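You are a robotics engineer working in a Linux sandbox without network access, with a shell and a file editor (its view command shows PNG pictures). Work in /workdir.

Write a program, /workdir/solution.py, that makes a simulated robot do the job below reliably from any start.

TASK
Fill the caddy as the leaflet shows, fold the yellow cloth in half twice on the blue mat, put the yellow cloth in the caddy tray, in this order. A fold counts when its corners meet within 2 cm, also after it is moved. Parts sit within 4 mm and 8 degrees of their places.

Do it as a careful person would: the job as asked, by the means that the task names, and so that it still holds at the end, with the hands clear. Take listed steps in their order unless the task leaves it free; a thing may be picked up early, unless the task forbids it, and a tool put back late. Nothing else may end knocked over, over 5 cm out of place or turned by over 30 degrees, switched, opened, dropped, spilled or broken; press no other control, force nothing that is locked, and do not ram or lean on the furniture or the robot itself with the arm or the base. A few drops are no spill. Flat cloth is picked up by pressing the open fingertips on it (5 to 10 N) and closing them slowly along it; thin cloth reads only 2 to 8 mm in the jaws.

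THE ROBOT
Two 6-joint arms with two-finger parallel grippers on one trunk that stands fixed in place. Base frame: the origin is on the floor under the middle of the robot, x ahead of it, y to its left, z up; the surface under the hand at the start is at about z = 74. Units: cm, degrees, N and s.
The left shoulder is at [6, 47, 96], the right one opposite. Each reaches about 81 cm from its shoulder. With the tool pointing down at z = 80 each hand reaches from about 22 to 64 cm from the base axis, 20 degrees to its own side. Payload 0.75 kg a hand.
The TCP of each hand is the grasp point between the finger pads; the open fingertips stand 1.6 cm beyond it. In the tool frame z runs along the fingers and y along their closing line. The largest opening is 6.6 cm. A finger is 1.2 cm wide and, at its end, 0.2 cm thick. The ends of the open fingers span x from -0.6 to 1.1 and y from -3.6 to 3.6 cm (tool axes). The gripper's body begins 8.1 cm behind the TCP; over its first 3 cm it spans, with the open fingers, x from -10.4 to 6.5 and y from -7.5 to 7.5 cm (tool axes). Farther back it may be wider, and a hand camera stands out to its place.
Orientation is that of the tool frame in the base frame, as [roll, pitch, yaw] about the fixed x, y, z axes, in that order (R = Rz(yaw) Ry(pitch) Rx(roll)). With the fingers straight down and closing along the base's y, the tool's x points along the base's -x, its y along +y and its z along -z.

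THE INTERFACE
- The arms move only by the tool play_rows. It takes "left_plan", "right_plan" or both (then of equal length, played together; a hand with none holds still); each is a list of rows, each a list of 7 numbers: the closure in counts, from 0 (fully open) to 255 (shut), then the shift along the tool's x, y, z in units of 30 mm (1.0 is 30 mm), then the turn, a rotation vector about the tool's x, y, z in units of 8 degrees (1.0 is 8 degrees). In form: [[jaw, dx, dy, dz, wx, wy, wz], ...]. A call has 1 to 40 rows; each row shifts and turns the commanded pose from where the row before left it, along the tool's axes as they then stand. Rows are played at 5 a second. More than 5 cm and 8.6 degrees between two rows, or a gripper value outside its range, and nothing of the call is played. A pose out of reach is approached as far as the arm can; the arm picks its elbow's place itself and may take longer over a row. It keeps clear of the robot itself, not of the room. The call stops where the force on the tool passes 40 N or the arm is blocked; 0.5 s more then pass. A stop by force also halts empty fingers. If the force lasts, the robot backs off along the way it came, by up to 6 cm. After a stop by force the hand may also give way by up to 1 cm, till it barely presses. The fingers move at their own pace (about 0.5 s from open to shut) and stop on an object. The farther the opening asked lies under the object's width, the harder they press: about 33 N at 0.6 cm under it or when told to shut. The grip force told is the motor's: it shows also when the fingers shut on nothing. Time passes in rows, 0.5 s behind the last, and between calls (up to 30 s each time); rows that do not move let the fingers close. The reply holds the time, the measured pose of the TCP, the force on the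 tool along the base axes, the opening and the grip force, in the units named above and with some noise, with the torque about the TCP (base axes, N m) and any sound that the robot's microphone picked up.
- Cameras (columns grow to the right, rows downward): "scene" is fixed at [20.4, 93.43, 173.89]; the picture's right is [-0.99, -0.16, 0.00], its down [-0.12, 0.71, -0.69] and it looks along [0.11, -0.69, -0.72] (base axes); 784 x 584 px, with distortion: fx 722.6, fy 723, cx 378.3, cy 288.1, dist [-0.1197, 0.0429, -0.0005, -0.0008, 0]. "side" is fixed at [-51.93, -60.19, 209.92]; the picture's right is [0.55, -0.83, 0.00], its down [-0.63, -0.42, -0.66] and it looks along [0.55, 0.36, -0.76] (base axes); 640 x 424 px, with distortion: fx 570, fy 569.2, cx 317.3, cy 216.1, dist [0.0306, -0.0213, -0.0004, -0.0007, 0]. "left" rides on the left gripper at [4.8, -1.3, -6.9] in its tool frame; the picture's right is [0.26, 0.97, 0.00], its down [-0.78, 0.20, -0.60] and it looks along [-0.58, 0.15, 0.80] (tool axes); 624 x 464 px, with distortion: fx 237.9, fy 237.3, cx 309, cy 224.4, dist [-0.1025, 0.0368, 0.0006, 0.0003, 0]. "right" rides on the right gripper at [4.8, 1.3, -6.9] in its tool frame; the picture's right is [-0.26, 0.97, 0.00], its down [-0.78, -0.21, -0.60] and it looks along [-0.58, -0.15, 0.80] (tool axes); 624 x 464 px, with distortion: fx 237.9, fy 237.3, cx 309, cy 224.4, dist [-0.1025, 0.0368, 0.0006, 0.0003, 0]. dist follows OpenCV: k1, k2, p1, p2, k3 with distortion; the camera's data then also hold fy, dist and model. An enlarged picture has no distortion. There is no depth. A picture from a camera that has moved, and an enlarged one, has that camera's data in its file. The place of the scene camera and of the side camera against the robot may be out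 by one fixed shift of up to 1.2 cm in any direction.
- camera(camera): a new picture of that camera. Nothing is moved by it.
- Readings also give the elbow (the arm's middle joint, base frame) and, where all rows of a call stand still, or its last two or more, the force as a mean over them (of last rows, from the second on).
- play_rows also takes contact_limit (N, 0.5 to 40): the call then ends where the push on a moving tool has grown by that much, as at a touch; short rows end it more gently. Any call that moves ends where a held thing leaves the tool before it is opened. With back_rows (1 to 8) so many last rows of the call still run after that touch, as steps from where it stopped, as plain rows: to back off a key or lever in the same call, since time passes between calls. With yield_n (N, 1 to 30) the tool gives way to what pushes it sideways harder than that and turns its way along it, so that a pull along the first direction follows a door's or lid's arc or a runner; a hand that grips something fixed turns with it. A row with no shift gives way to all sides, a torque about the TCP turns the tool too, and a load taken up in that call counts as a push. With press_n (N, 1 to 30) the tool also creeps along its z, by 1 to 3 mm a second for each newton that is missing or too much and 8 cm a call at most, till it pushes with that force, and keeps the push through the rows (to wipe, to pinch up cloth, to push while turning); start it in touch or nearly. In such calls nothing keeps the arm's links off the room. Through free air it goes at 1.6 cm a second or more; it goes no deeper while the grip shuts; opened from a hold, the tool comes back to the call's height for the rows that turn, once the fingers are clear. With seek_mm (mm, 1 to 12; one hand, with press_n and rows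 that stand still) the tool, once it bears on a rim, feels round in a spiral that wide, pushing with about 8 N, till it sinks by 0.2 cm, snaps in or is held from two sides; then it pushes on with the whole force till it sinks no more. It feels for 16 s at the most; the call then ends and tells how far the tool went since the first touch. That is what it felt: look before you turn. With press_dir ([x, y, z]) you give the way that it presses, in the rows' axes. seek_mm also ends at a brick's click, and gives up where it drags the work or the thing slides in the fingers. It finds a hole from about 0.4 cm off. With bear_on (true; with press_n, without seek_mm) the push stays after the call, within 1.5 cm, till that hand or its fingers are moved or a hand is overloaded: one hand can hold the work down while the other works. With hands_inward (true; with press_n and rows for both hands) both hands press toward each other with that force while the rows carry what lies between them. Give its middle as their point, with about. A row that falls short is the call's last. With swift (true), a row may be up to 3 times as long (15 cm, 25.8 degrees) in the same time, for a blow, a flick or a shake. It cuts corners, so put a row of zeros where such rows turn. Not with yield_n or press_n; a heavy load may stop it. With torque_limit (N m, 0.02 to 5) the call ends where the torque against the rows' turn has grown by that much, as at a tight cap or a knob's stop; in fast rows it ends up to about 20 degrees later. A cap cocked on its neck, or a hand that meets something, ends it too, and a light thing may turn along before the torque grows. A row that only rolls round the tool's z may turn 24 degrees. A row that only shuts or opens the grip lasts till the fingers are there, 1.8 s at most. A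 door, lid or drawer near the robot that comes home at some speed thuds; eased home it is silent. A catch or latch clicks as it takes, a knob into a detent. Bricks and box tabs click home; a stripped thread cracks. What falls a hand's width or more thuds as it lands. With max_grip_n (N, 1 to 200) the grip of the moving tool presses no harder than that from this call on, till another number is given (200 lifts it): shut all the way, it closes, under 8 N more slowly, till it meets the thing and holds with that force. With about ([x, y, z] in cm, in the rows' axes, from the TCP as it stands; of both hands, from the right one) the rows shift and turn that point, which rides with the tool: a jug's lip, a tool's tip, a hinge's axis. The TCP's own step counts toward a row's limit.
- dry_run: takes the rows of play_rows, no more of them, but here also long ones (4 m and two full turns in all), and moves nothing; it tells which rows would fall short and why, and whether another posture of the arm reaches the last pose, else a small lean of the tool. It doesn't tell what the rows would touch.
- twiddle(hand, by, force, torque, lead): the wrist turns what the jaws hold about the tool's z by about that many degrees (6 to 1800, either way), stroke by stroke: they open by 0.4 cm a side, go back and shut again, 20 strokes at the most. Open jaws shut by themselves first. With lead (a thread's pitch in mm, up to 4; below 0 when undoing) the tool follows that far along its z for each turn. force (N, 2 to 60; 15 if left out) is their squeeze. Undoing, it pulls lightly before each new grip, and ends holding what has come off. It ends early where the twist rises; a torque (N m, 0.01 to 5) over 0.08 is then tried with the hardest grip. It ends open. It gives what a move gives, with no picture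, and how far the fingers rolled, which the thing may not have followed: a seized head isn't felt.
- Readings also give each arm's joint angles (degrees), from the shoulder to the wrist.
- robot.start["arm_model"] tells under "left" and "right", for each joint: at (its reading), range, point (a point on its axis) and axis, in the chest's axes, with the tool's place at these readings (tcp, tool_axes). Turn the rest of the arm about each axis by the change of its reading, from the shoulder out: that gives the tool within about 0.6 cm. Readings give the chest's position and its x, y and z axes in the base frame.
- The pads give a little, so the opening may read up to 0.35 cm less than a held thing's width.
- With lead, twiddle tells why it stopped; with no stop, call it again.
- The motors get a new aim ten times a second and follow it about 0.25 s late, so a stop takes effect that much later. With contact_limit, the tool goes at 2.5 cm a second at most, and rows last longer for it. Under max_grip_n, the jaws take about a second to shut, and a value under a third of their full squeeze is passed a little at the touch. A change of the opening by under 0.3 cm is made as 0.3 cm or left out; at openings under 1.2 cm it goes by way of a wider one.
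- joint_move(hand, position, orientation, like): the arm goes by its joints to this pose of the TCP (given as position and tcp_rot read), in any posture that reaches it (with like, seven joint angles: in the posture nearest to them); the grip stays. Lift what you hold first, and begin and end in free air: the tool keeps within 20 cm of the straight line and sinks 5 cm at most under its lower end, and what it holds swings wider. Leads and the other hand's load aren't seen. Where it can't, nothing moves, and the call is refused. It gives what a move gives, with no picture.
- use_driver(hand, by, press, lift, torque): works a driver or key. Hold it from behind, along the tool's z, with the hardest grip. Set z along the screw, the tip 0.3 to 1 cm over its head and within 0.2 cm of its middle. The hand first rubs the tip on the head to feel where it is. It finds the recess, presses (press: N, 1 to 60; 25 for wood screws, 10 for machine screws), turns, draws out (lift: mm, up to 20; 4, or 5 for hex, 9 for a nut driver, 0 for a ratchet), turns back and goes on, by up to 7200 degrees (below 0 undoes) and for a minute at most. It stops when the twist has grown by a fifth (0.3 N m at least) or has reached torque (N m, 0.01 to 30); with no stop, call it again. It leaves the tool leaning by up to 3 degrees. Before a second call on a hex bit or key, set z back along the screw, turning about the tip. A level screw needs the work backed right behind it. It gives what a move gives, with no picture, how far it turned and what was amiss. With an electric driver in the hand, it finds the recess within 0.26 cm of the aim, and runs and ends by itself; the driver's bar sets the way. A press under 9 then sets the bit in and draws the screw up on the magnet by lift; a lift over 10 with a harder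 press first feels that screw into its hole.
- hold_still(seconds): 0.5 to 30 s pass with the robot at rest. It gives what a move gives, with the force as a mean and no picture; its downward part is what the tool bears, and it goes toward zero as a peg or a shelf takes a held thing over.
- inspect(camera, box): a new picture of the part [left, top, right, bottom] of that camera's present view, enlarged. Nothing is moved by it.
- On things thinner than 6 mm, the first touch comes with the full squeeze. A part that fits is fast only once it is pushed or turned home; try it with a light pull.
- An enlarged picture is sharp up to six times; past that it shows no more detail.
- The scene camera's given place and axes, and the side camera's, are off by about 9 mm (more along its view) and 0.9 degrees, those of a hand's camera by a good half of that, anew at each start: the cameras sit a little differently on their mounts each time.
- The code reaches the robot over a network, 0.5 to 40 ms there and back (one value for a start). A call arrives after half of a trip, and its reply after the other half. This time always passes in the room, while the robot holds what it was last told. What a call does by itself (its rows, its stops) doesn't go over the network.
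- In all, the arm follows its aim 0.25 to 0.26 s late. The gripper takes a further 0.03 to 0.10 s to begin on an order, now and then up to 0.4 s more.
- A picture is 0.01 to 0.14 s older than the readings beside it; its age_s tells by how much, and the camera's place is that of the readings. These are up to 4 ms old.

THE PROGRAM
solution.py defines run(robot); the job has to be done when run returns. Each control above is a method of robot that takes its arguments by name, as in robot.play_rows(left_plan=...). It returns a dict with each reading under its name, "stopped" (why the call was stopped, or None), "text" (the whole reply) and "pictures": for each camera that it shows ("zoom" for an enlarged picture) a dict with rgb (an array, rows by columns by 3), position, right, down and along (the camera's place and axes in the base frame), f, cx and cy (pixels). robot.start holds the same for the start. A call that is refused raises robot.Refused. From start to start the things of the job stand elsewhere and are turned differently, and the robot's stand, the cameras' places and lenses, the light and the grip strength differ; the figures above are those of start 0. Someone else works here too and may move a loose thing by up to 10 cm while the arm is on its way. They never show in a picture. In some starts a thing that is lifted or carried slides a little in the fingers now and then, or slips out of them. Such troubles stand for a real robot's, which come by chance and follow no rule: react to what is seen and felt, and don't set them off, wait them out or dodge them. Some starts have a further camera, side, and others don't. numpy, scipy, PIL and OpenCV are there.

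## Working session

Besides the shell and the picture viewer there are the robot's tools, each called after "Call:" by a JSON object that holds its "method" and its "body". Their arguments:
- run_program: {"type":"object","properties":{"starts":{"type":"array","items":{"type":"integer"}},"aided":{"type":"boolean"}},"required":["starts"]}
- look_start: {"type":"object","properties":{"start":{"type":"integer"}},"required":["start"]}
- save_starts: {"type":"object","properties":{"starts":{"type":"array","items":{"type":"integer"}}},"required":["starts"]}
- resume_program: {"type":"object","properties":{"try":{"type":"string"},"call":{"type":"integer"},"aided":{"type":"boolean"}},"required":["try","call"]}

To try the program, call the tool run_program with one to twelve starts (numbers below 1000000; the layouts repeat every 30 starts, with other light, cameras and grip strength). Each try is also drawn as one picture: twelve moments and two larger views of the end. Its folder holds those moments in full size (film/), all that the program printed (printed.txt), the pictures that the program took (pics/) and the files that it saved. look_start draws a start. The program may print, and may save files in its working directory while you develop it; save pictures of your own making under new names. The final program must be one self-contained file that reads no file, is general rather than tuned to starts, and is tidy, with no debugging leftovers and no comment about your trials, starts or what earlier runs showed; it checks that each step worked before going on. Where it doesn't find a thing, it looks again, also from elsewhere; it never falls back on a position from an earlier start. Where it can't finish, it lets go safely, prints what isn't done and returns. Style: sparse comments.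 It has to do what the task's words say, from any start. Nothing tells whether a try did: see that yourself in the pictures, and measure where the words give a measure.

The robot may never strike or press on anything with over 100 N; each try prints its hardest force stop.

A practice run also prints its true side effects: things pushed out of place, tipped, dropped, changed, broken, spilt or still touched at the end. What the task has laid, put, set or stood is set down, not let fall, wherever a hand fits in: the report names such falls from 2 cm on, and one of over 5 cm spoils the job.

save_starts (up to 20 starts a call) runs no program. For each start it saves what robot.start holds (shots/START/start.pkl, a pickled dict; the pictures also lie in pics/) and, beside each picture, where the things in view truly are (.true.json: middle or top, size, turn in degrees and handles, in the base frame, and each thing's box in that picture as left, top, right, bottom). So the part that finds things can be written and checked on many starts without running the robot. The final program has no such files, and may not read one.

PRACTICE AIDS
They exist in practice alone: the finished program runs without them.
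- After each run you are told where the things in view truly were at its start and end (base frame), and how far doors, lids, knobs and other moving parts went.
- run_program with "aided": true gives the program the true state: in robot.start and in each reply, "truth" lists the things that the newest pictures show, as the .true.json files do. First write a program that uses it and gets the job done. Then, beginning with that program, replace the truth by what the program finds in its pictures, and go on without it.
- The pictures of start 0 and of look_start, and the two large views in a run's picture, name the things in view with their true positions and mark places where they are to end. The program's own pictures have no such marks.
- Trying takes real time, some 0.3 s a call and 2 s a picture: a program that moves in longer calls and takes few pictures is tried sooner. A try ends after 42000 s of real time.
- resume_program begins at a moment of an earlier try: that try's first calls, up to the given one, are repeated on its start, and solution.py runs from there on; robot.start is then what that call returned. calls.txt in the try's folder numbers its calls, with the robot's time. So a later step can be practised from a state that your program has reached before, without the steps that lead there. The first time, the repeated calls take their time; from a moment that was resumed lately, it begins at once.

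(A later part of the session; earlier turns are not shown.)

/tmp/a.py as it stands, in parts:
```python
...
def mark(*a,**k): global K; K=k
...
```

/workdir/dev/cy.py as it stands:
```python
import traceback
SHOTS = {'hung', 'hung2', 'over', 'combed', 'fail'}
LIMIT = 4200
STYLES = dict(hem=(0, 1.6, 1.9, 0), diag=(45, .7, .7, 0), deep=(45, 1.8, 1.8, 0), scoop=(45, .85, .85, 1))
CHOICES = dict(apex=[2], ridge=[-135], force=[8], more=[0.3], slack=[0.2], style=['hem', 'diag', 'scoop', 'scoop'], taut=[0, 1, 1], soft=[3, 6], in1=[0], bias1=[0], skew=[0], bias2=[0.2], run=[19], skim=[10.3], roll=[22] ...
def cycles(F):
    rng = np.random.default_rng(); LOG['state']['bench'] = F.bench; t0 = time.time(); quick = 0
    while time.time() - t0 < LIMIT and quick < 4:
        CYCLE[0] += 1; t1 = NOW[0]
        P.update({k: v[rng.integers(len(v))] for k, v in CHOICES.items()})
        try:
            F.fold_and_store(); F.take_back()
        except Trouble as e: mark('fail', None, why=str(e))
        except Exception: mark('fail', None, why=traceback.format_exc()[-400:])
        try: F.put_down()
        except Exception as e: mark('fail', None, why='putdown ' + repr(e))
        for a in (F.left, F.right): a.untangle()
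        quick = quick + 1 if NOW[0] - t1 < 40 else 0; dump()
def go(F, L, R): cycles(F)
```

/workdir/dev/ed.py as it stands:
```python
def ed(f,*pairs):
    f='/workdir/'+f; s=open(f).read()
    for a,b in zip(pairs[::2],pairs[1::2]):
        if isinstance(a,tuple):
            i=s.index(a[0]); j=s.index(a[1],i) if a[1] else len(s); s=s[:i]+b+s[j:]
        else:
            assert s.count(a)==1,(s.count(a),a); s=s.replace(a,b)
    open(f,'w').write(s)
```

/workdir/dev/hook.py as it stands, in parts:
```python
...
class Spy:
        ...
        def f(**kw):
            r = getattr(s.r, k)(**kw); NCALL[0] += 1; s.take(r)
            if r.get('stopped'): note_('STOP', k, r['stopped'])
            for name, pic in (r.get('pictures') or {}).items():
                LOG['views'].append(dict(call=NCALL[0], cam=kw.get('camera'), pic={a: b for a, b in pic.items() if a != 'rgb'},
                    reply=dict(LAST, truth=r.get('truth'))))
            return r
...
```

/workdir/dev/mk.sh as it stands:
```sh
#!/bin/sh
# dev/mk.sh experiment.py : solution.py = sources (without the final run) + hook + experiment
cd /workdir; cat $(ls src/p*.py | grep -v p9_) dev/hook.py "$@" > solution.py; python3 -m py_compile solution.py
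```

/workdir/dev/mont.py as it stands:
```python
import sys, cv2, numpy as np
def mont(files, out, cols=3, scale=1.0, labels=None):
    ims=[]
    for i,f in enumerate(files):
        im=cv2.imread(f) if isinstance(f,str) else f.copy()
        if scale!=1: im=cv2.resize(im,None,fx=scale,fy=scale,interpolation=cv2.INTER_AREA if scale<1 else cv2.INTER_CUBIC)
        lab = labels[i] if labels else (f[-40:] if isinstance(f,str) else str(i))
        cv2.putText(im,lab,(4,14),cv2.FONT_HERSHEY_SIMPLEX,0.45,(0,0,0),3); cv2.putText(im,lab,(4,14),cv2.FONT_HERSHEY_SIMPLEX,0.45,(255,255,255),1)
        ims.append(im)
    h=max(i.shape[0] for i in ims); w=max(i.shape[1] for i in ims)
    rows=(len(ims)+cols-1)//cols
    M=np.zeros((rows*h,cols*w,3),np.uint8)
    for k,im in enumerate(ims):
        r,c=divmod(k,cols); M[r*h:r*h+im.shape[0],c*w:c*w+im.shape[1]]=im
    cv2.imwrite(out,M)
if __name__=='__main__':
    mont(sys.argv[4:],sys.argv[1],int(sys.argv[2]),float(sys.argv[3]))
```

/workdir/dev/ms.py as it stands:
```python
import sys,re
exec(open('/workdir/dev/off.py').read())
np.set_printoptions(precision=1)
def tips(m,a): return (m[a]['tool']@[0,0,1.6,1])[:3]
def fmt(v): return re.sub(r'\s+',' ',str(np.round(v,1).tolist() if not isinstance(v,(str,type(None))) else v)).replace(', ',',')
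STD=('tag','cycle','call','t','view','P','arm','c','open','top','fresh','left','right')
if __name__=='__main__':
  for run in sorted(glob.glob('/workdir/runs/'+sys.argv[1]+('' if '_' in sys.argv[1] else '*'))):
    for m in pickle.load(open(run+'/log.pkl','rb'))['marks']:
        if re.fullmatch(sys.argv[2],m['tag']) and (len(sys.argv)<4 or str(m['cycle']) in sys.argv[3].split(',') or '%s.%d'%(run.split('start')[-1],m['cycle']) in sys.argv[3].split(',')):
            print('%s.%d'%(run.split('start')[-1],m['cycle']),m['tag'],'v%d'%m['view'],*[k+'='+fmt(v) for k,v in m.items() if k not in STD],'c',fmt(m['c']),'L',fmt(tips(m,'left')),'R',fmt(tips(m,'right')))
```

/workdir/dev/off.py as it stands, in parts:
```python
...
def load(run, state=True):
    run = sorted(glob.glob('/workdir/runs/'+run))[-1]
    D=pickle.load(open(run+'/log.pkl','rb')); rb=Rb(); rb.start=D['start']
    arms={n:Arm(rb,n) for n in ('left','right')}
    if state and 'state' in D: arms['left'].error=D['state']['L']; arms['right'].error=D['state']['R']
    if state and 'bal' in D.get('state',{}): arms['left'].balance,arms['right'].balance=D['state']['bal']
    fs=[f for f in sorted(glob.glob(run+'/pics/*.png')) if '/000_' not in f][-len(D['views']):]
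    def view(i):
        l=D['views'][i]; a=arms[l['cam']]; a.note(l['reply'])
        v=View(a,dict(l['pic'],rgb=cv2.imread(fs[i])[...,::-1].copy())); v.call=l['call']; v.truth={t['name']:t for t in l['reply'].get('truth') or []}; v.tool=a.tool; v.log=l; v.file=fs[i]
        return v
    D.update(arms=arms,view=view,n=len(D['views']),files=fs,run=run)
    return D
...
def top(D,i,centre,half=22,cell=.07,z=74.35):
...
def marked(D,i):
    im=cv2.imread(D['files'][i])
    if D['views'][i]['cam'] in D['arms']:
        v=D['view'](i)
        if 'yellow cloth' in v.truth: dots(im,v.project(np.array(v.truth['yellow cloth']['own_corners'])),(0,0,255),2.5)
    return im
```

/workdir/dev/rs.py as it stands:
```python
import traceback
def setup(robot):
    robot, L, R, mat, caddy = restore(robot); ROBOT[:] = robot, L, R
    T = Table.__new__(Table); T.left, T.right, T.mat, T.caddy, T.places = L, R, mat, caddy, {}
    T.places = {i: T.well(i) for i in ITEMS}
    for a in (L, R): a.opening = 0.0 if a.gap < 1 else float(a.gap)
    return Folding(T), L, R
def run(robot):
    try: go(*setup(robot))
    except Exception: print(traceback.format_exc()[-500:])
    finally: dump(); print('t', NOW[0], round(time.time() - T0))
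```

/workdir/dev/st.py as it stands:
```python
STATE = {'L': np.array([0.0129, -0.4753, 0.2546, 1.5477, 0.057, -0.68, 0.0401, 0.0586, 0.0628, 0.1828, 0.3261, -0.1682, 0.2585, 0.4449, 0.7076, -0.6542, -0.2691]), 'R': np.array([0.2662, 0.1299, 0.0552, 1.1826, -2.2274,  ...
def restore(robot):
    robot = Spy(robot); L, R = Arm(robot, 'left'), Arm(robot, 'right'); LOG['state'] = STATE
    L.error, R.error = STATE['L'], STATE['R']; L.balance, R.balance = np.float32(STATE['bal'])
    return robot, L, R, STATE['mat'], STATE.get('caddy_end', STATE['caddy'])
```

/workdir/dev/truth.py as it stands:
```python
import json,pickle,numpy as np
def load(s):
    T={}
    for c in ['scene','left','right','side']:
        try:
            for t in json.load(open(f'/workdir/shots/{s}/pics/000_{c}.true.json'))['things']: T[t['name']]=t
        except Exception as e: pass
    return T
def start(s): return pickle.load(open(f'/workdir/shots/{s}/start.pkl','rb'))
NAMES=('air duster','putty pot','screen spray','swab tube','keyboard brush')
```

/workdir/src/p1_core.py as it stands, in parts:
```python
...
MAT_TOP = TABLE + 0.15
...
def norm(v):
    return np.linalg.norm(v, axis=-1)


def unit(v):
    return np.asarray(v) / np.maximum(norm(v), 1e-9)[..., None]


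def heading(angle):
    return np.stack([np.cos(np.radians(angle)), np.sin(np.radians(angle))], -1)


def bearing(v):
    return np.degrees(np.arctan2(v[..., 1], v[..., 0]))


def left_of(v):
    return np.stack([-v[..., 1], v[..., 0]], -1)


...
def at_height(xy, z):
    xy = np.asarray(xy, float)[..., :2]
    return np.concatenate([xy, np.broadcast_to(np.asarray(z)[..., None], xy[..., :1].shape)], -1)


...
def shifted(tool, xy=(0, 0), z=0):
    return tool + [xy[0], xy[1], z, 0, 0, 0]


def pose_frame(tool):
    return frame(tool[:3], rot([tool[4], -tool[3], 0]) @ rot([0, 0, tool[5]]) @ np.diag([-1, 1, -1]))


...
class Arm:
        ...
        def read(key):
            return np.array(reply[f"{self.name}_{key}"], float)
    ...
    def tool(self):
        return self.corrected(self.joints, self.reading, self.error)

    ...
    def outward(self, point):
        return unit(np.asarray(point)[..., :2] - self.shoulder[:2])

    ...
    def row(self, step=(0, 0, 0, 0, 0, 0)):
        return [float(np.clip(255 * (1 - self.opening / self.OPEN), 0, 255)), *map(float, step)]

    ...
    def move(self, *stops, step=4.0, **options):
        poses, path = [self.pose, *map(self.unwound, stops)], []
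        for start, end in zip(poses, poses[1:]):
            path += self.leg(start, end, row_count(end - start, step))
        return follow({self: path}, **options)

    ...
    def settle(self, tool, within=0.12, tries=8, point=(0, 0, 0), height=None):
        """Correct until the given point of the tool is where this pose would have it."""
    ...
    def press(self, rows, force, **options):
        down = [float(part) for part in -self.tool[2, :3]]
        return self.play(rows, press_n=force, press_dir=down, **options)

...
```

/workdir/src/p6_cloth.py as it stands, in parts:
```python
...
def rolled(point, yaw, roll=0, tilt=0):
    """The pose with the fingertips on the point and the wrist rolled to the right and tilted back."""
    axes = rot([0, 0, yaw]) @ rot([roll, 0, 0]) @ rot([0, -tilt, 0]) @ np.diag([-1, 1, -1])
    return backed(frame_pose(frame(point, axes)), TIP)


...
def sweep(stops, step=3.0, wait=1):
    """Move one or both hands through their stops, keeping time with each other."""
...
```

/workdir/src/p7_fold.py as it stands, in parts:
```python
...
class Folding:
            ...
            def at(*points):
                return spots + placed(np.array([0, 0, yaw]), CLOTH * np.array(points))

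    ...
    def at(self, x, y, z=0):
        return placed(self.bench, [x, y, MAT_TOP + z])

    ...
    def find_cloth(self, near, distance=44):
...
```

```bash
cd /workdir
cat > dev/cc.py <<'E'
exec(open('/workdir/dev/off.py').read())
from itertools import combinations
def pairs(c):
    return min(([norm(c[a]-c[b]) for a,b in sorted(p,key=lambda q:c[q[0]][1])] for p in (((0,1),(2,3)),((0,3),(1,2)))),key=sum)
def sp(c): return max(norm(a-b) for a,b in combinations(c,2))
if __name__=='__main__':
  for run in sorted(glob.glob('/workdir/runs/'+sys.argv[1]+('' if '_' in sys.argv[1] else '*'))):
    M=pickle.load(open(run+'/log.pkl','rb'))['marks']; s=''; cyc=0
    for m in M:
        t=m['tag']
        if m['cycle']!=cyc: cyc=m['cycle']; s+=' |%d '%cyc
        if t=='corners': s+='(%d)'%(m['area']/8.58)
        if t=='caught': s+='h'
        if t=='paged': s+='p'
        if t=='hung2': s+=m['P']['style'][0].upper()
        if t=='strip': s+='%s[%.1f %.1f]'%('t'*m['P']['taut'],*pairs(m['c']))
        if t in('square','stored'): s+='{%.1f}'%sp(m['c'])
        if t=='fail': s+='!'+m['why'].split()[-1]
    print(run.split('start')[-1],s)
E
python3 dev/cc.py 057
```

```text
30  |1 (28)hhp!stopped |2 (48)hhp(93)S[2.8 1.6]{6.0}{3.7} |3 (36)hhhhp(79)hhhp(94)S[2.9 2.7]{21.9}!even |4 (27)hhp(87)H[6.4 2.1]{4.0}{2.5} |5 (33)h!seen |6 (24)hhp(85)St[1.1 1.2]{3.4}{2.8}
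31  |1 (23)hhp(89)!cloth |2 (47)hhp!stopped |3 (33)h!seen |4 (21)hhp(44)hhhp(65)S!view |5 (61)S!was |6 (70)DD!flat |7 (54)hhp(76)hhhp(87)SS!flat
32  |1 (20)hhhp(89)SS!flat |2 (98)HH!flat |3 (80)SS!flat |4 (89)DD!flat |5 (80)HH[2.9 0.8]{7.6}{7.2} |6 (41)hhp(44)hhp(90)SS!flat |7 (97)St[2.2 3.5]{5.2}!even |8 (24)hhp(88)St[1.4 3.4]{4.4}{4.2}
33  |1 (22)hhhp(86)hhp(80)DD!flat |2 (89)SS[1.1 1.7]{10.0}!even |3 (25)h!seen |4 (26)h!seen |5 (28)hhhhp(88)!cloth |6 (88)SS!flat |7 (75)hhhhh!open |8 (41)h!seen |9 (15)hhhp(76)St[4.7 7.6]!layer
36  |1 (21)hh!behind |2 (44)hhp(59)hhp(41)hhhp(41)hhp(74)S!view |3 (47)hhhhh!open |4 (44)hhhhp(71)DD!flat |5 (84)DD!flat |6 (82)SS!flat
37  |1 (22)hhp(83)H!was |2 (71)S[0.8 3.0]{3.8}{4.2} |3 (36)h!seen |4 (21)hhp(80)SS!flat |5 (80)SSt[1.2 3.3]{4.1}{7.5} |6 (40)hhhhp(89)St[2.1 1.7]{8.8}{4.6} |7 (45)hhp(85)D[2.9 0.9]{19.9}!even |8 (30)hhhp(74)hhp(44)hhp(85)DD!flat
40  |1 (22)hhp(59)!cloth |2 (59)!cloth |3 (59)!cloth |4 (59)!cloth |5 (59)!cloth
41  |1 (27)hhp(49)hhp(66)St[3.4 0.5]{7.6}{7.1} |2 (39)hhp(45)hhhp(38)hhp(71)hhhp(66)hhp!open |3 (62)SS!flat |4 (84)SS!flat |5 (70)SS!flat
43  |1 (26)hhhp(88)DD[4.5 2.4]{5.2}!even |2 (30)hhhp(87)hhp(36)hhp(49)hhhhp(84)Dt[2.7 1.0]{23.1}!even |3 (27)hhhp(76)St[2.9 2.2]{6.1}{8.8} |4 (33)hhhp(88)Dt[4.0 1.6]{6.2}{5.3}
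44  |1 (31)hhp(95)Ht[2.4 4.8]{6.6}{3.4} |2 (40)hhp(81)St[1.7 3.0]{4.4}{5.6} |3 (36)hhp(77)St[1.4 2.7]!even |4 (41)hhhhp(80)Ht[2.1 3.2]{9.5}!even |5 (25)hhp(48)hhp(86)DD!flat
45  |1 (30)hhp(99)St[2.2 2.0]{3.3}{4.8} |2 (30)hhp(88)H[3.1 2.8]{3.4}{3.7} |3 (34)hhhp(89)HH!flat |4 (69)St[1.3 2.3]{6.1}{6.5} |5 (42)hhp(79)SS!flat |6 (74)!cloth |7 (74)!cloth |8 (74)!cloth |9 (74)!cloth
47  |1 (21)hhp(79)SS!flat |2 (101)S[1.0 1.8]{5.2}{5.7} |3 (41)hhp(49)hhp(44)hhp(34)hhhhp(67)Ht[1.2 2.3]{5.6}{4.0} |4 (27)hhp(38)hhp(83)Ht[2.7 3.5]{7.4}{5.7}
```

```bash
cd /workdir; python3 dev/tt.py 057 'strip' 6 18; cp view/a.png view/b.png; python3 dev/tt.py 057 'square' 7 13
```

```text
28
26
```

View /workdir/view/b.png

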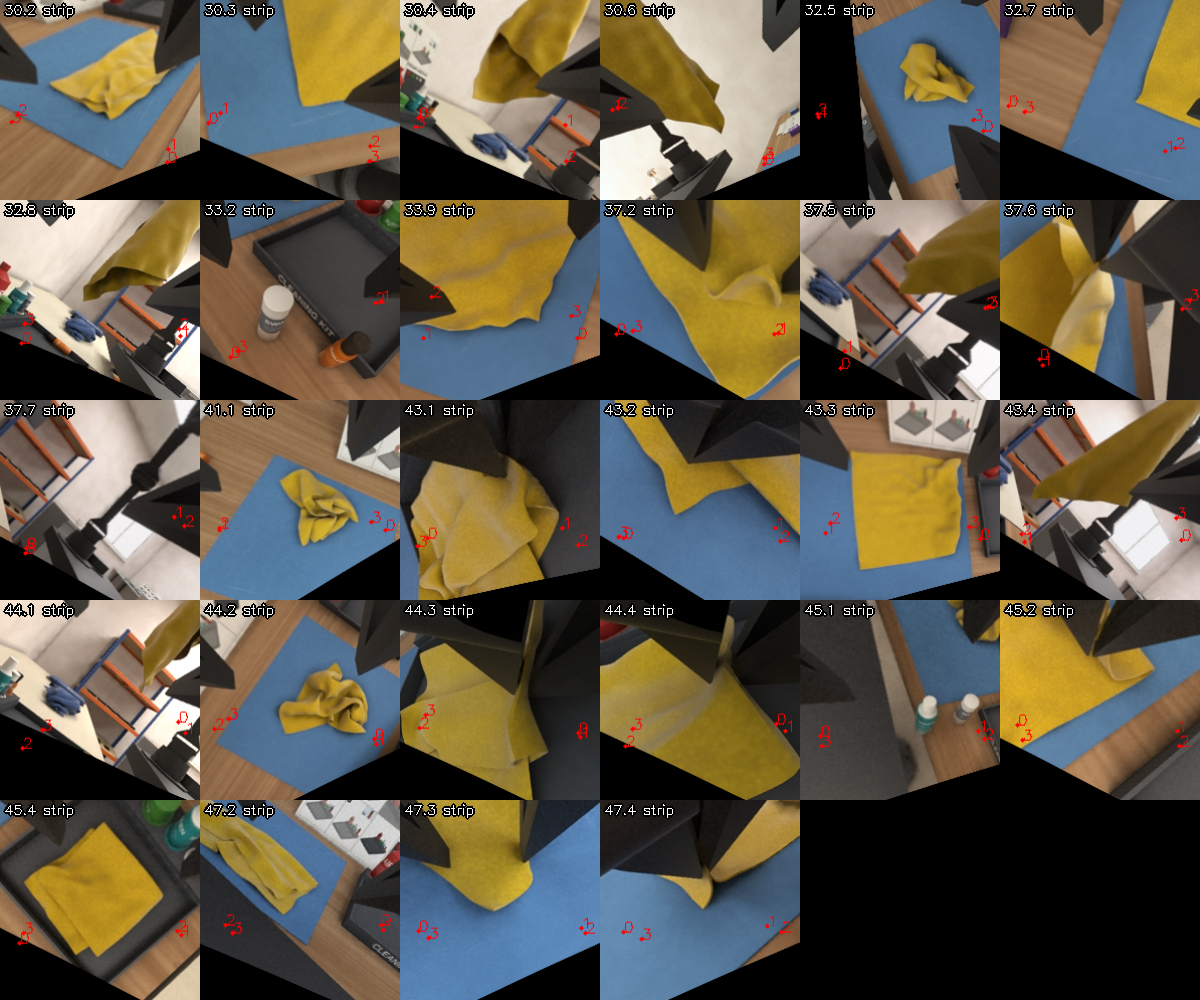

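View /workdir/view/a.png

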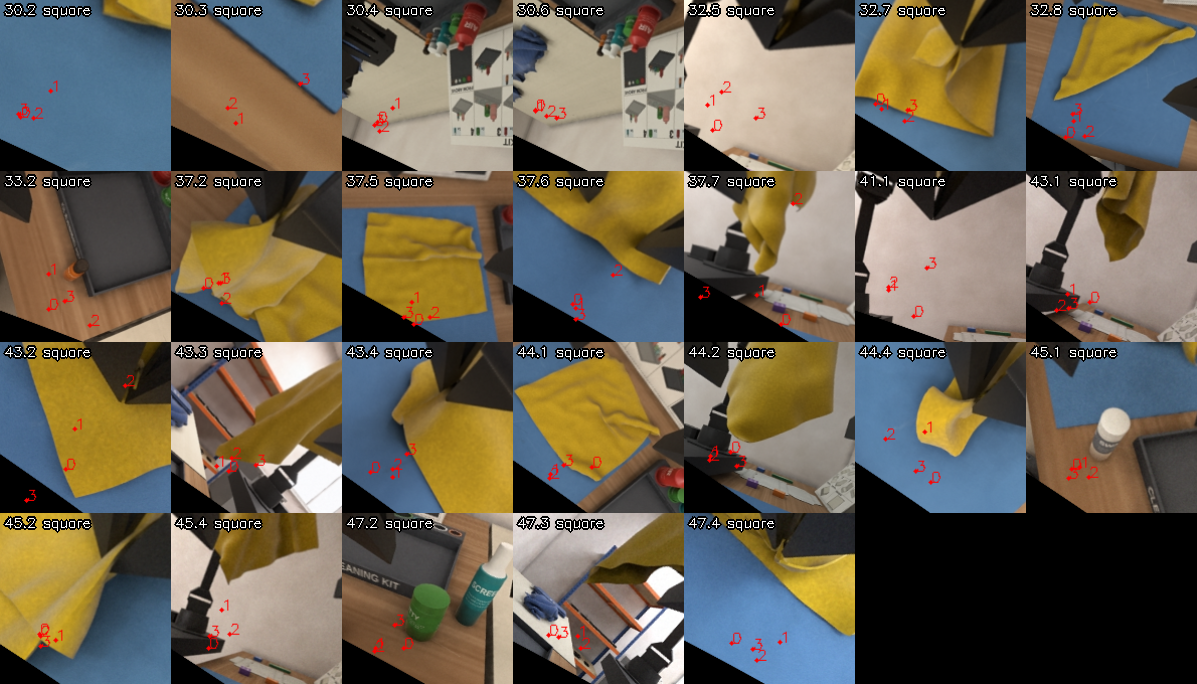

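```bash
cd /workdir; ls runs/057_start30/pics | grep png | wc -l; ls runs/057_start30/pics | grep png | sed -n '1,8p;38,46p'; python3 -c "
import pickle; D=pickle.load(open('runs/057_start30/log.pkl','rb')); print(len(D['views']), [v['call'] for v in D['views'][:6]])"; du -sh runs; df -h . | tail -1
```

```text
441
000_left.png
000_right.png
000_scene.png
000_side.png
003_left.png
006_left.png
008_left.png
011_left.png
1008_left.png
100_right.png
1011_left.png
1015_scene.png
1018_right.png
1019_left.png
1022_left.png
1024_right.png
1026_right.png
437 [3, 5, 7, 9, 11, 13]
3.2G	runs
/dev/vda        252G  4.8G   77G   6% /
```

```bash
cd /workdir; python3 - <<'E'
import sys; sys.path.insert(0,'/workdir/dev')
from ed import ed
ed('dev/off.py',"sorted(glob.glob(run+'/pics/*.png'))","sorted(glob.glob(run+'/pics/*.png'),key=lambda f:int(f.split('/')[-1].split('_')[0]))")
E
python3 dev/tt.py 057 'strip' 6 18; cp view/a.png view/b.png; python3 dev/tt.py 057 'square' 7 13
```

```text
28
26
```

View /workdir/view/b.png

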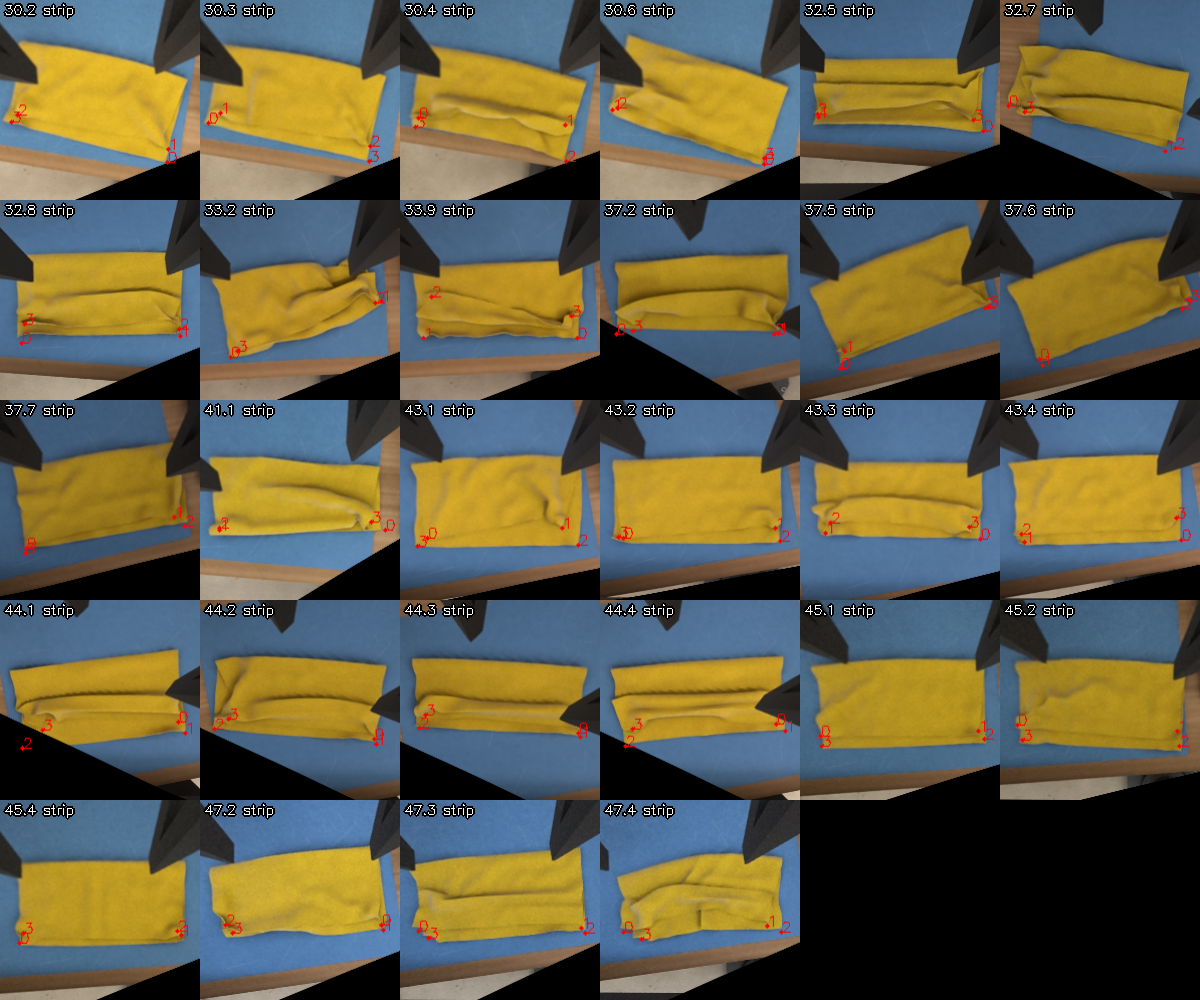

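View /workdir/view/a.png

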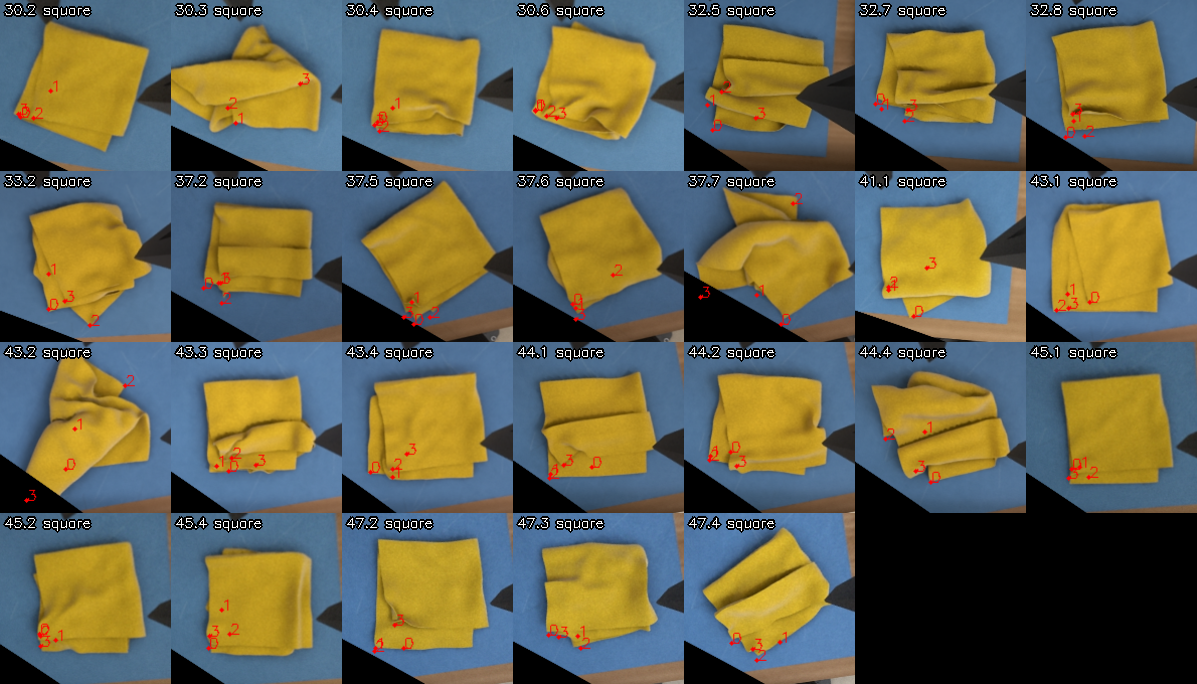

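```bash
cd /workdir; cat > dev/cu.py <<'E'
import sys,re
exec(open('/workdir/dev/off.py').read())
# cu.py RUN tags cols every [offset]: whole pictures at marks
cols=int(sys.argv[3]); w=1200//cols; ims=[]; tags=[]; k=0; off=int(sys.argv[5]) if len(sys.argv)>5 else 0
for run in sorted(glob.glob('/workdir/runs/'+sys.argv[1]+('' if '_' in sys.argv[1] else '*'))):
    D=load(run.split('/')[-1])
    for m in D['marks']:
        if re.fullmatch(sys.argv[2],m['tag']):
            k+=1
            if (k-1)%int(sys.argv[4])==off:
                im=marked(D,m['view']); ims.append(cv2.resize(im,(w,w*im.shape[0]//im.shape[1]),interpolation=cv2.INTER_AREA)); tags.append('%s.%d %s'%(run.split('start')[-1],m['cycle'],m['tag']))
h=max(i.shape[0] for i in ims); ims=[cv2.copyMakeBorder(i,0,h-i.shape[0],0,0,0) for i in ims]
mont(ims[:48],'/workdir/view/a.png',cols,1,tags); print(len(ims),im.shape)
E
python3 dev/cu.py 057 'close.' 4 9
```

```text
12 (458, 624, 3)
```

View /workdir/view/a.png

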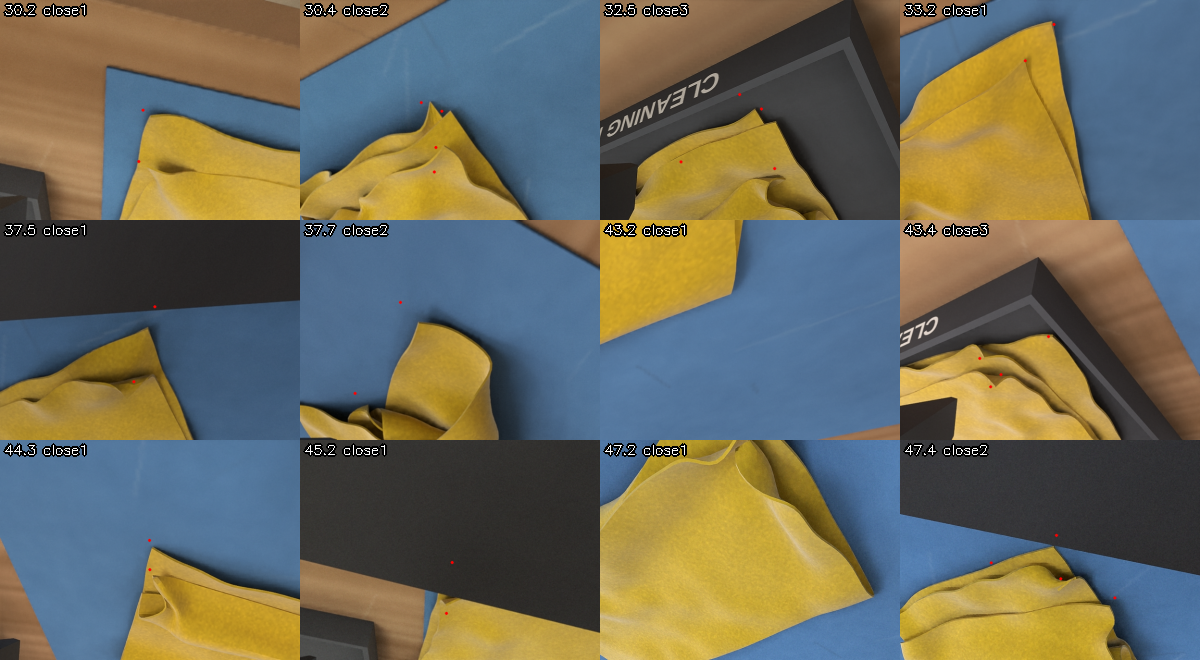

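```bash
cd /workdir; cat > dev/tp.py <<'E'
import sys,re
exec(open('/workdir/dev/off.py').read())
# tp.py RUN cols half 'condition on m' : top views (view of the mark itself, centred on the cloth)
cols=int(sys.argv[2]); half=float(sys.argv[3]); w=min(1200//cols,400); ims=[]; tags=[]
for run in sorted(glob.glob('/workdir/runs/'+sys.argv[1]+('' if '_' in sys.argv[1] else '*'))):
    D=load(run.split('/')[-1]); M=D['marks']; st=int(run.split('start')[-1])
    for k,m in enumerate(M):
        tag=m['tag']; prev=M[k-1]['tag']
        if eval(sys.argv[4]):
            ids=[i for i in range(max(m['view']-3,M[k-1]['view']+1 if k else 0),m['view']+1)] or [m['view']]
            t=[t for i in ids for t in D['views'][i]['reply'].get('truth') or [] if t['name']=='yellow cloth']
            c=t[-1]['centre'][:2] if t else m['c'].mean(0)[:2]
            tops=[top(D,i,c,half,2*half/(2*w-1)*1.0001)[:2*w-1,:2*w-1] for i in ids]
            ims.append(cv2.resize(max(tops,key=lambda im:cv2.inRange(cv2.cvtColor(im,cv2.COLOR_BGR2HSV),(18,140,50),(32,255,255)).sum()),(w,w),interpolation=cv2.INTER_AREA)); tags.append('%d.%d'%(st,m['cycle']))
mont(ims[:64],'/workdir/view/a.png',cols,1,tags); print(len(ims))
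E
python3 dev/tp.py 057 8 20 "tag=='corners' and m['area']>600"
```

```text
61
```

View /workdir/view/a.png

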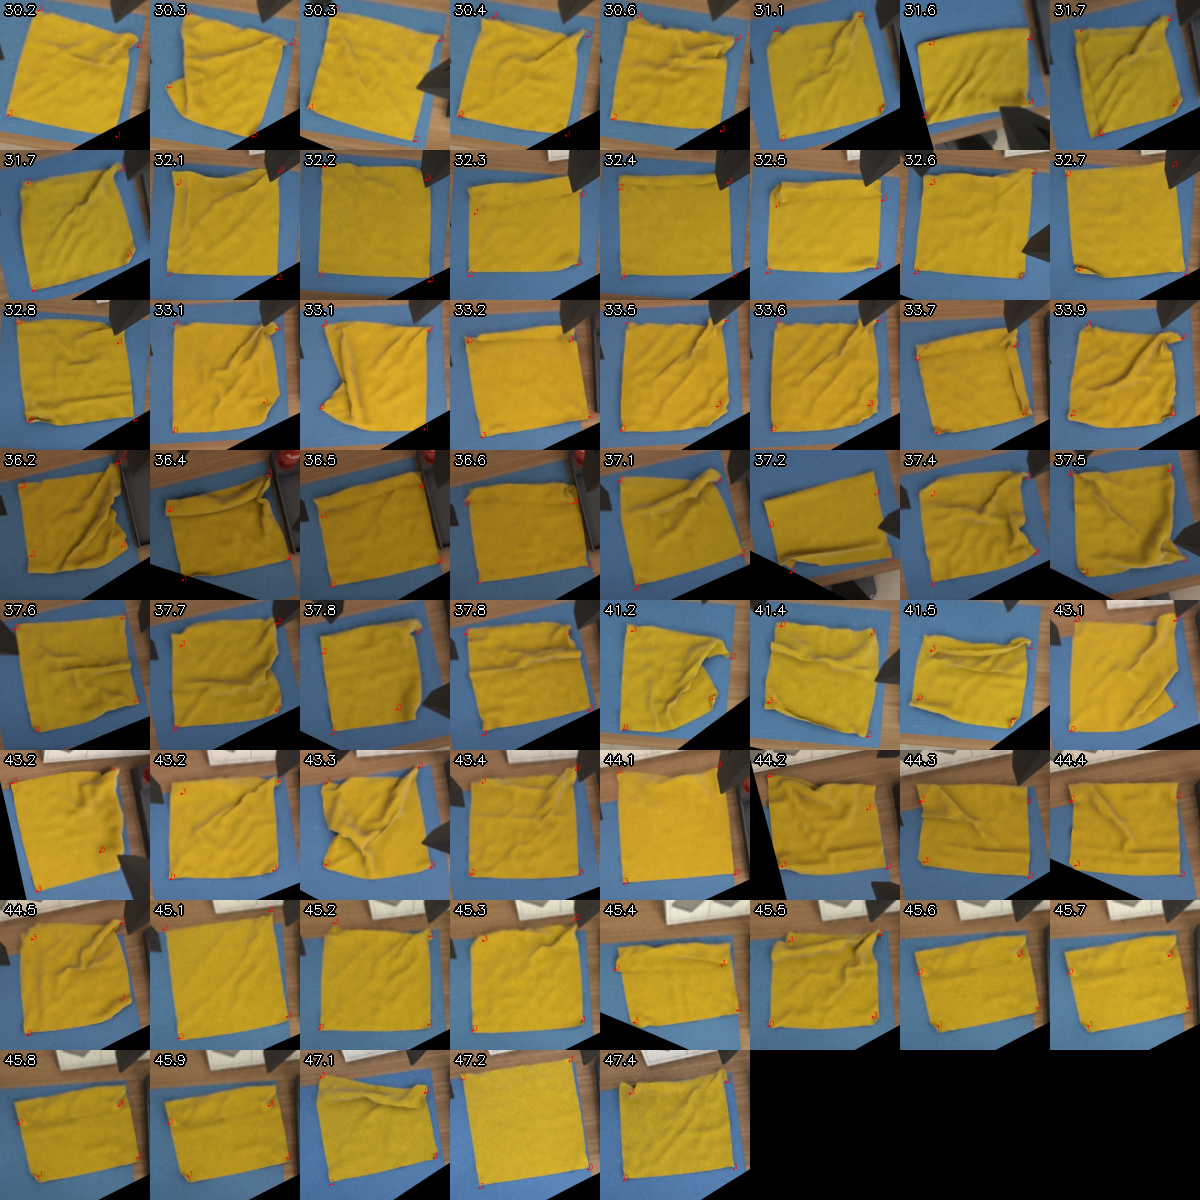

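```bash
cd /workdir
cat > dev/ex.py <<'E'
def wedge(arm, xy, z, way, roll, opening):
    side = 1 if heading(way - 90) @ arm.outward(xy) > 0 else -1
    lower = rolled(at_height(xy, MAT_TOP + 0.15 + z), way - 90 * side, roll * side)
    return np.r_[(pose_frame(lower) @ [0, side * opening / 2, 0, 1])[:3], lower[3:]]
def slide(arm, way, force, step=0.4):
    n = int(norm(way) / step) + 1
    return arm.press([arm.row(np.r_[at_height(way, 0) @ arm.tool[:3, :3] / 3 / n, 0, 0, 0])] * n + [arm.row()], force)
def corners(): return np.array(TRUTH['yellow cloth']['own_corners'])
E
cat > /tmp/x.py <<'E'
def go(F, L, R):
    P.update({k: v[0] for k, v in CHOICES.items()})
    p = F.find_cloth(F.at(8, 15)[:2], 30); mark('start', L); c = corners(); c = c[c[:, 1].argsort()]
    across = unit(c[2:, :2].mean(0) - c[:2, :2].mean(0)); ahead = -left_of(across); yaw = bearing(ahead)
    for force, way in ((1, -1.5 * ahead), (5, 1.5 * ahead)):
        c = corners(); c = c[c[:, 1].argsort()]
        t = rolled(at_height(c[2:, :2].mean(0) + 2.5 * ahead - 2.5 * across, MAT_TOP + 1.2), yaw); L.opening = 1.0
        sweep({L: [shifted(t, z=4), t]}); L.settle(t, .2, 3); L.press([L.row()] * 6, force); mark('touch', L)
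        slide(L, way, force); mark('slid', L, way=way); L.move(shifted(L.pose, z=4))
    for roll, x in ((55, 4), (40, 6)):
        c = corners(); c = c[c[:, 1].argsort()]; L.opening = 5.0
        spot = c[3, :2] + x * ahead + 1.5 * across; t = wedge(L, spot, 0.3, yaw - 90, roll, 5.0)
        sweep({L: [shifted(t, z=6), t]}); L.settle(t, .2, 3); L.press([L.row()] * 5, 3); mark('down', L)
        slide(L, -2 * across, 3); mark('in1', L); slide(L, -2 * across, 3); mark('in2', L)
        slide(L, 4.5 * across, 3); mark('out', L); L.move(shifted(L.pose, z=5))
E
dev/mk.sh dev/st.py dev/rs.py dev/cy.py dev/ex.py /tmp/x.py
```

```text
(no output)
```

Call:
{"method": "resume_program", "body": {"try": "021_start0", "call": 241, "aided": true}}

```text
start 0: the program ran to its end; ended at 417 s after 41 calls; force stops 0; side effects: none; picture: runs/058_start0/film.png
truly, at the start (base frame, cm): air duster middle [32.5, -5.3, 79.9], turned -26.0 degrees; putty pot middle [27.5, -19.3, 76.8], turned 145.0 degrees; screen spray middle [33.4, -12.1, 79.3], turned 169.0 degrees; swab tube middle [28.5, -10.8, 78.0], turned -97.0 degrees; keyboard brush middle [26.7, -27.7, 77.8], turned -112.0 degrees; yellow cloth middle [53.8, 16.8, 76.0], its own corners [[41.8, 19.5, 75.6], [45.9, 15.8, 74.3], [55.4, 5.0, 74.3], [58.7, 21.7, 77.6]], 29% lying open; blue mat top [50.5, 17.5, 74.2], turned -100.0 degrees; caddy tray top [46.5, -17.3, 74.4], turned -100.0 degrees; caddy middle [49.5, -17.8, 75.5], turned -100.0 degrees
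truly, at the end (base frame, cm): air duster middle [60.3, -11.9, 80.3], turned -81.0 degrees; putty pot middle [59.4, -17.2, 77.2], turned 153.0 degrees; screen spray middle [58.6, -22.1, 79.7], turned -127.0 degrees; swab tube middle [57.8, -26.3, 78.4], turned -74.0 degrees; keyboard brush middle [57.2, -30.1, 78.2], turned -94.0 degrees; yellow cloth middle [41.1, 16.7, 74.5], its own corners [[32.7, 3.0, 75.3], [36.0, 31.6, 74.8], [36.2, 31.9, 74.3], [32.4, 3.2, 74.3]], 50% lying open; blue mat top [50.5, 17.5, 74.2], turned -100.0 degrees; caddy tray top [45.6, -18.2, 74.4], turned -100.0 degrees; fan carton middle [50.7, 51.4, 75.2], turned -93.0 degrees; paste carton middle [62.6, 49.9, 75.1], turned -16.0 degrees; white spares box right front ear middle [47.6, 60.8, 74.1], turned to -0.0 degrees (shut 90.0, open 0.0); caddy middle [48.5, -18.7, 75.5], turned -100.0 degrees; white spares box right side middle [57.3, 59.1, 74.1], turned to 0.0 degrees (shut 90.0, open 0.0); white spares box right back ear middle [66.6, 57.6, 74.1], turned to 0.0 degrees (shut 90.0, open 0.0); white spares box front wall middle [49.9, 72.9, 74.1], turned to -0.0 degrees (shut 90.0, open 0.0); white spares box wall top middle [47.5, 73.3, 74.1], turned to -0.0 degrees (shut 90.0, open 0.0)
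truly, parts that move: white spares box right front ear turns from 90 (shut) to 0 (open) degrees: -0 at the start, -0 to -0 on the way, -0 at the end; white spares box right side turns from 90 (shut) to 0 (open) degrees: 0 at the start, 0 to 0 on the way, 0 at the end; white spares box right back ear turns from 90 (shut) to 0 (open) degrees: 0 at the start, 0 to 0 on the way, 0 at the end; white spares box right lid wing turns from 90 (shut) to 0 (open) degrees: 0 at the start, 0 to 0 on the way, 0 at the end; white spares box inner wall turns from 90 (shut) to 0 (open) degrees: 0 at the start, 0 to 0 on the way, 0 at the end; white spares box wall top turns from 90 (shut) to 0 (open) degrees: -0 at the start, -0 to -0 on the way, -0 at the end; white spares box front wall turns from 90 (shut) to 0 (open) degrees: -0 at the start, -0 to -0 on the way, -0 at the end
t 416.7 578
```

```bash
cd /workdir; python3 dev/ms.py 058 '.*' | sed 's/ R \[.*//' | cut -c1-250; python3 dev/cu.py 058 '.*' 4 1
```

```text
0.0 start v2 c [[32.7,3.1,75.5],[36.8,31.2,74.6],[35.8,32.3,74.3],[32.4,3.3,74.5]] L [38.9,10.3,95.0]
0.0 touch v3 c [[32.7,3.1,75.4],[36.2,31.7,74.8],[35.7,32.3,74.3],[32.4,3.3,74.4]] L [38.4,29.0,75.0]
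0.0 slid v4 way=[-1.5,0.2] c [[32.7,3.0,75.4],[35.0,31.8,74.9],[35.0,32.4,74.3],[32.4,3.2,74.4]] L [37.1,29.2,74.5]
0.0 touch v5 c [[32.7,3.0,75.4],[34.9,31.7,74.9],[34.8,32.3,74.3],[32.4,3.2,74.4]] L [37.0,29.3,74.5]
0.0 slid v6 way=[1.5,-0.2] c [[32.7,3.0,75.3],[36.0,31.5,74.9],[35.9,32.2,74.3],[32.4,3.2,74.3]] L [38.1,29.2,74.5]
0.0 down v7 c [[32.7,3.0,75.3],[35.9,31.8,74.8],[35.9,32.4,74.3],[32.4,3.2,74.3]] L [39.8,32.0,76.5]
0.0 in1 v8 c [[32.7,3.0,75.3],[35.8,31.5,74.9],[35.7,32.1,74.3],[32.4,3.2,74.3]] L [39.7,30.3,76.5]
0.0 in2 v9 c [[32.7,3.0,75.3],[36.1,30.8,75.1],[36.6,30.8,74.3],[32.4,3.2,74.3]] L [39.6,28.3,76.5]
0.0 out v10 c [[32.7,3.0,75.3],[35.9,31.7,74.7],[36.1,31.9,74.3],[32.4,3.2,74.3]] L [39.6,32.1,76.4]
0.0 down v11 c [[32.7,3.0,75.3],[35.9,31.7,74.7],[36.1,31.9,74.3],[32.4,3.2,74.3]] L [41.9,30.8,76.0]
0.0 in1 v12 c [[32.7,3.0,75.3],[36.1,31.2,74.8],[36.2,31.4,74.3],[32.4,3.2,74.3]] L [41.8,28.8,76.0]
0.0 in2 v13 c [[32.7,3.0,75.3],[36.3,30.6,74.6],[36.4,30.9,74.3],[32.4,3.2,74.3]] L [41.9,27.9,76.0]
0.0 out v14 c [[32.7,3.0,75.3],[36.0,31.6,74.8],[36.2,31.9,74.3],[32.4,3.2,74.3]] L [42.1,30.3,76.0]
13 (464, 624, 3)
```

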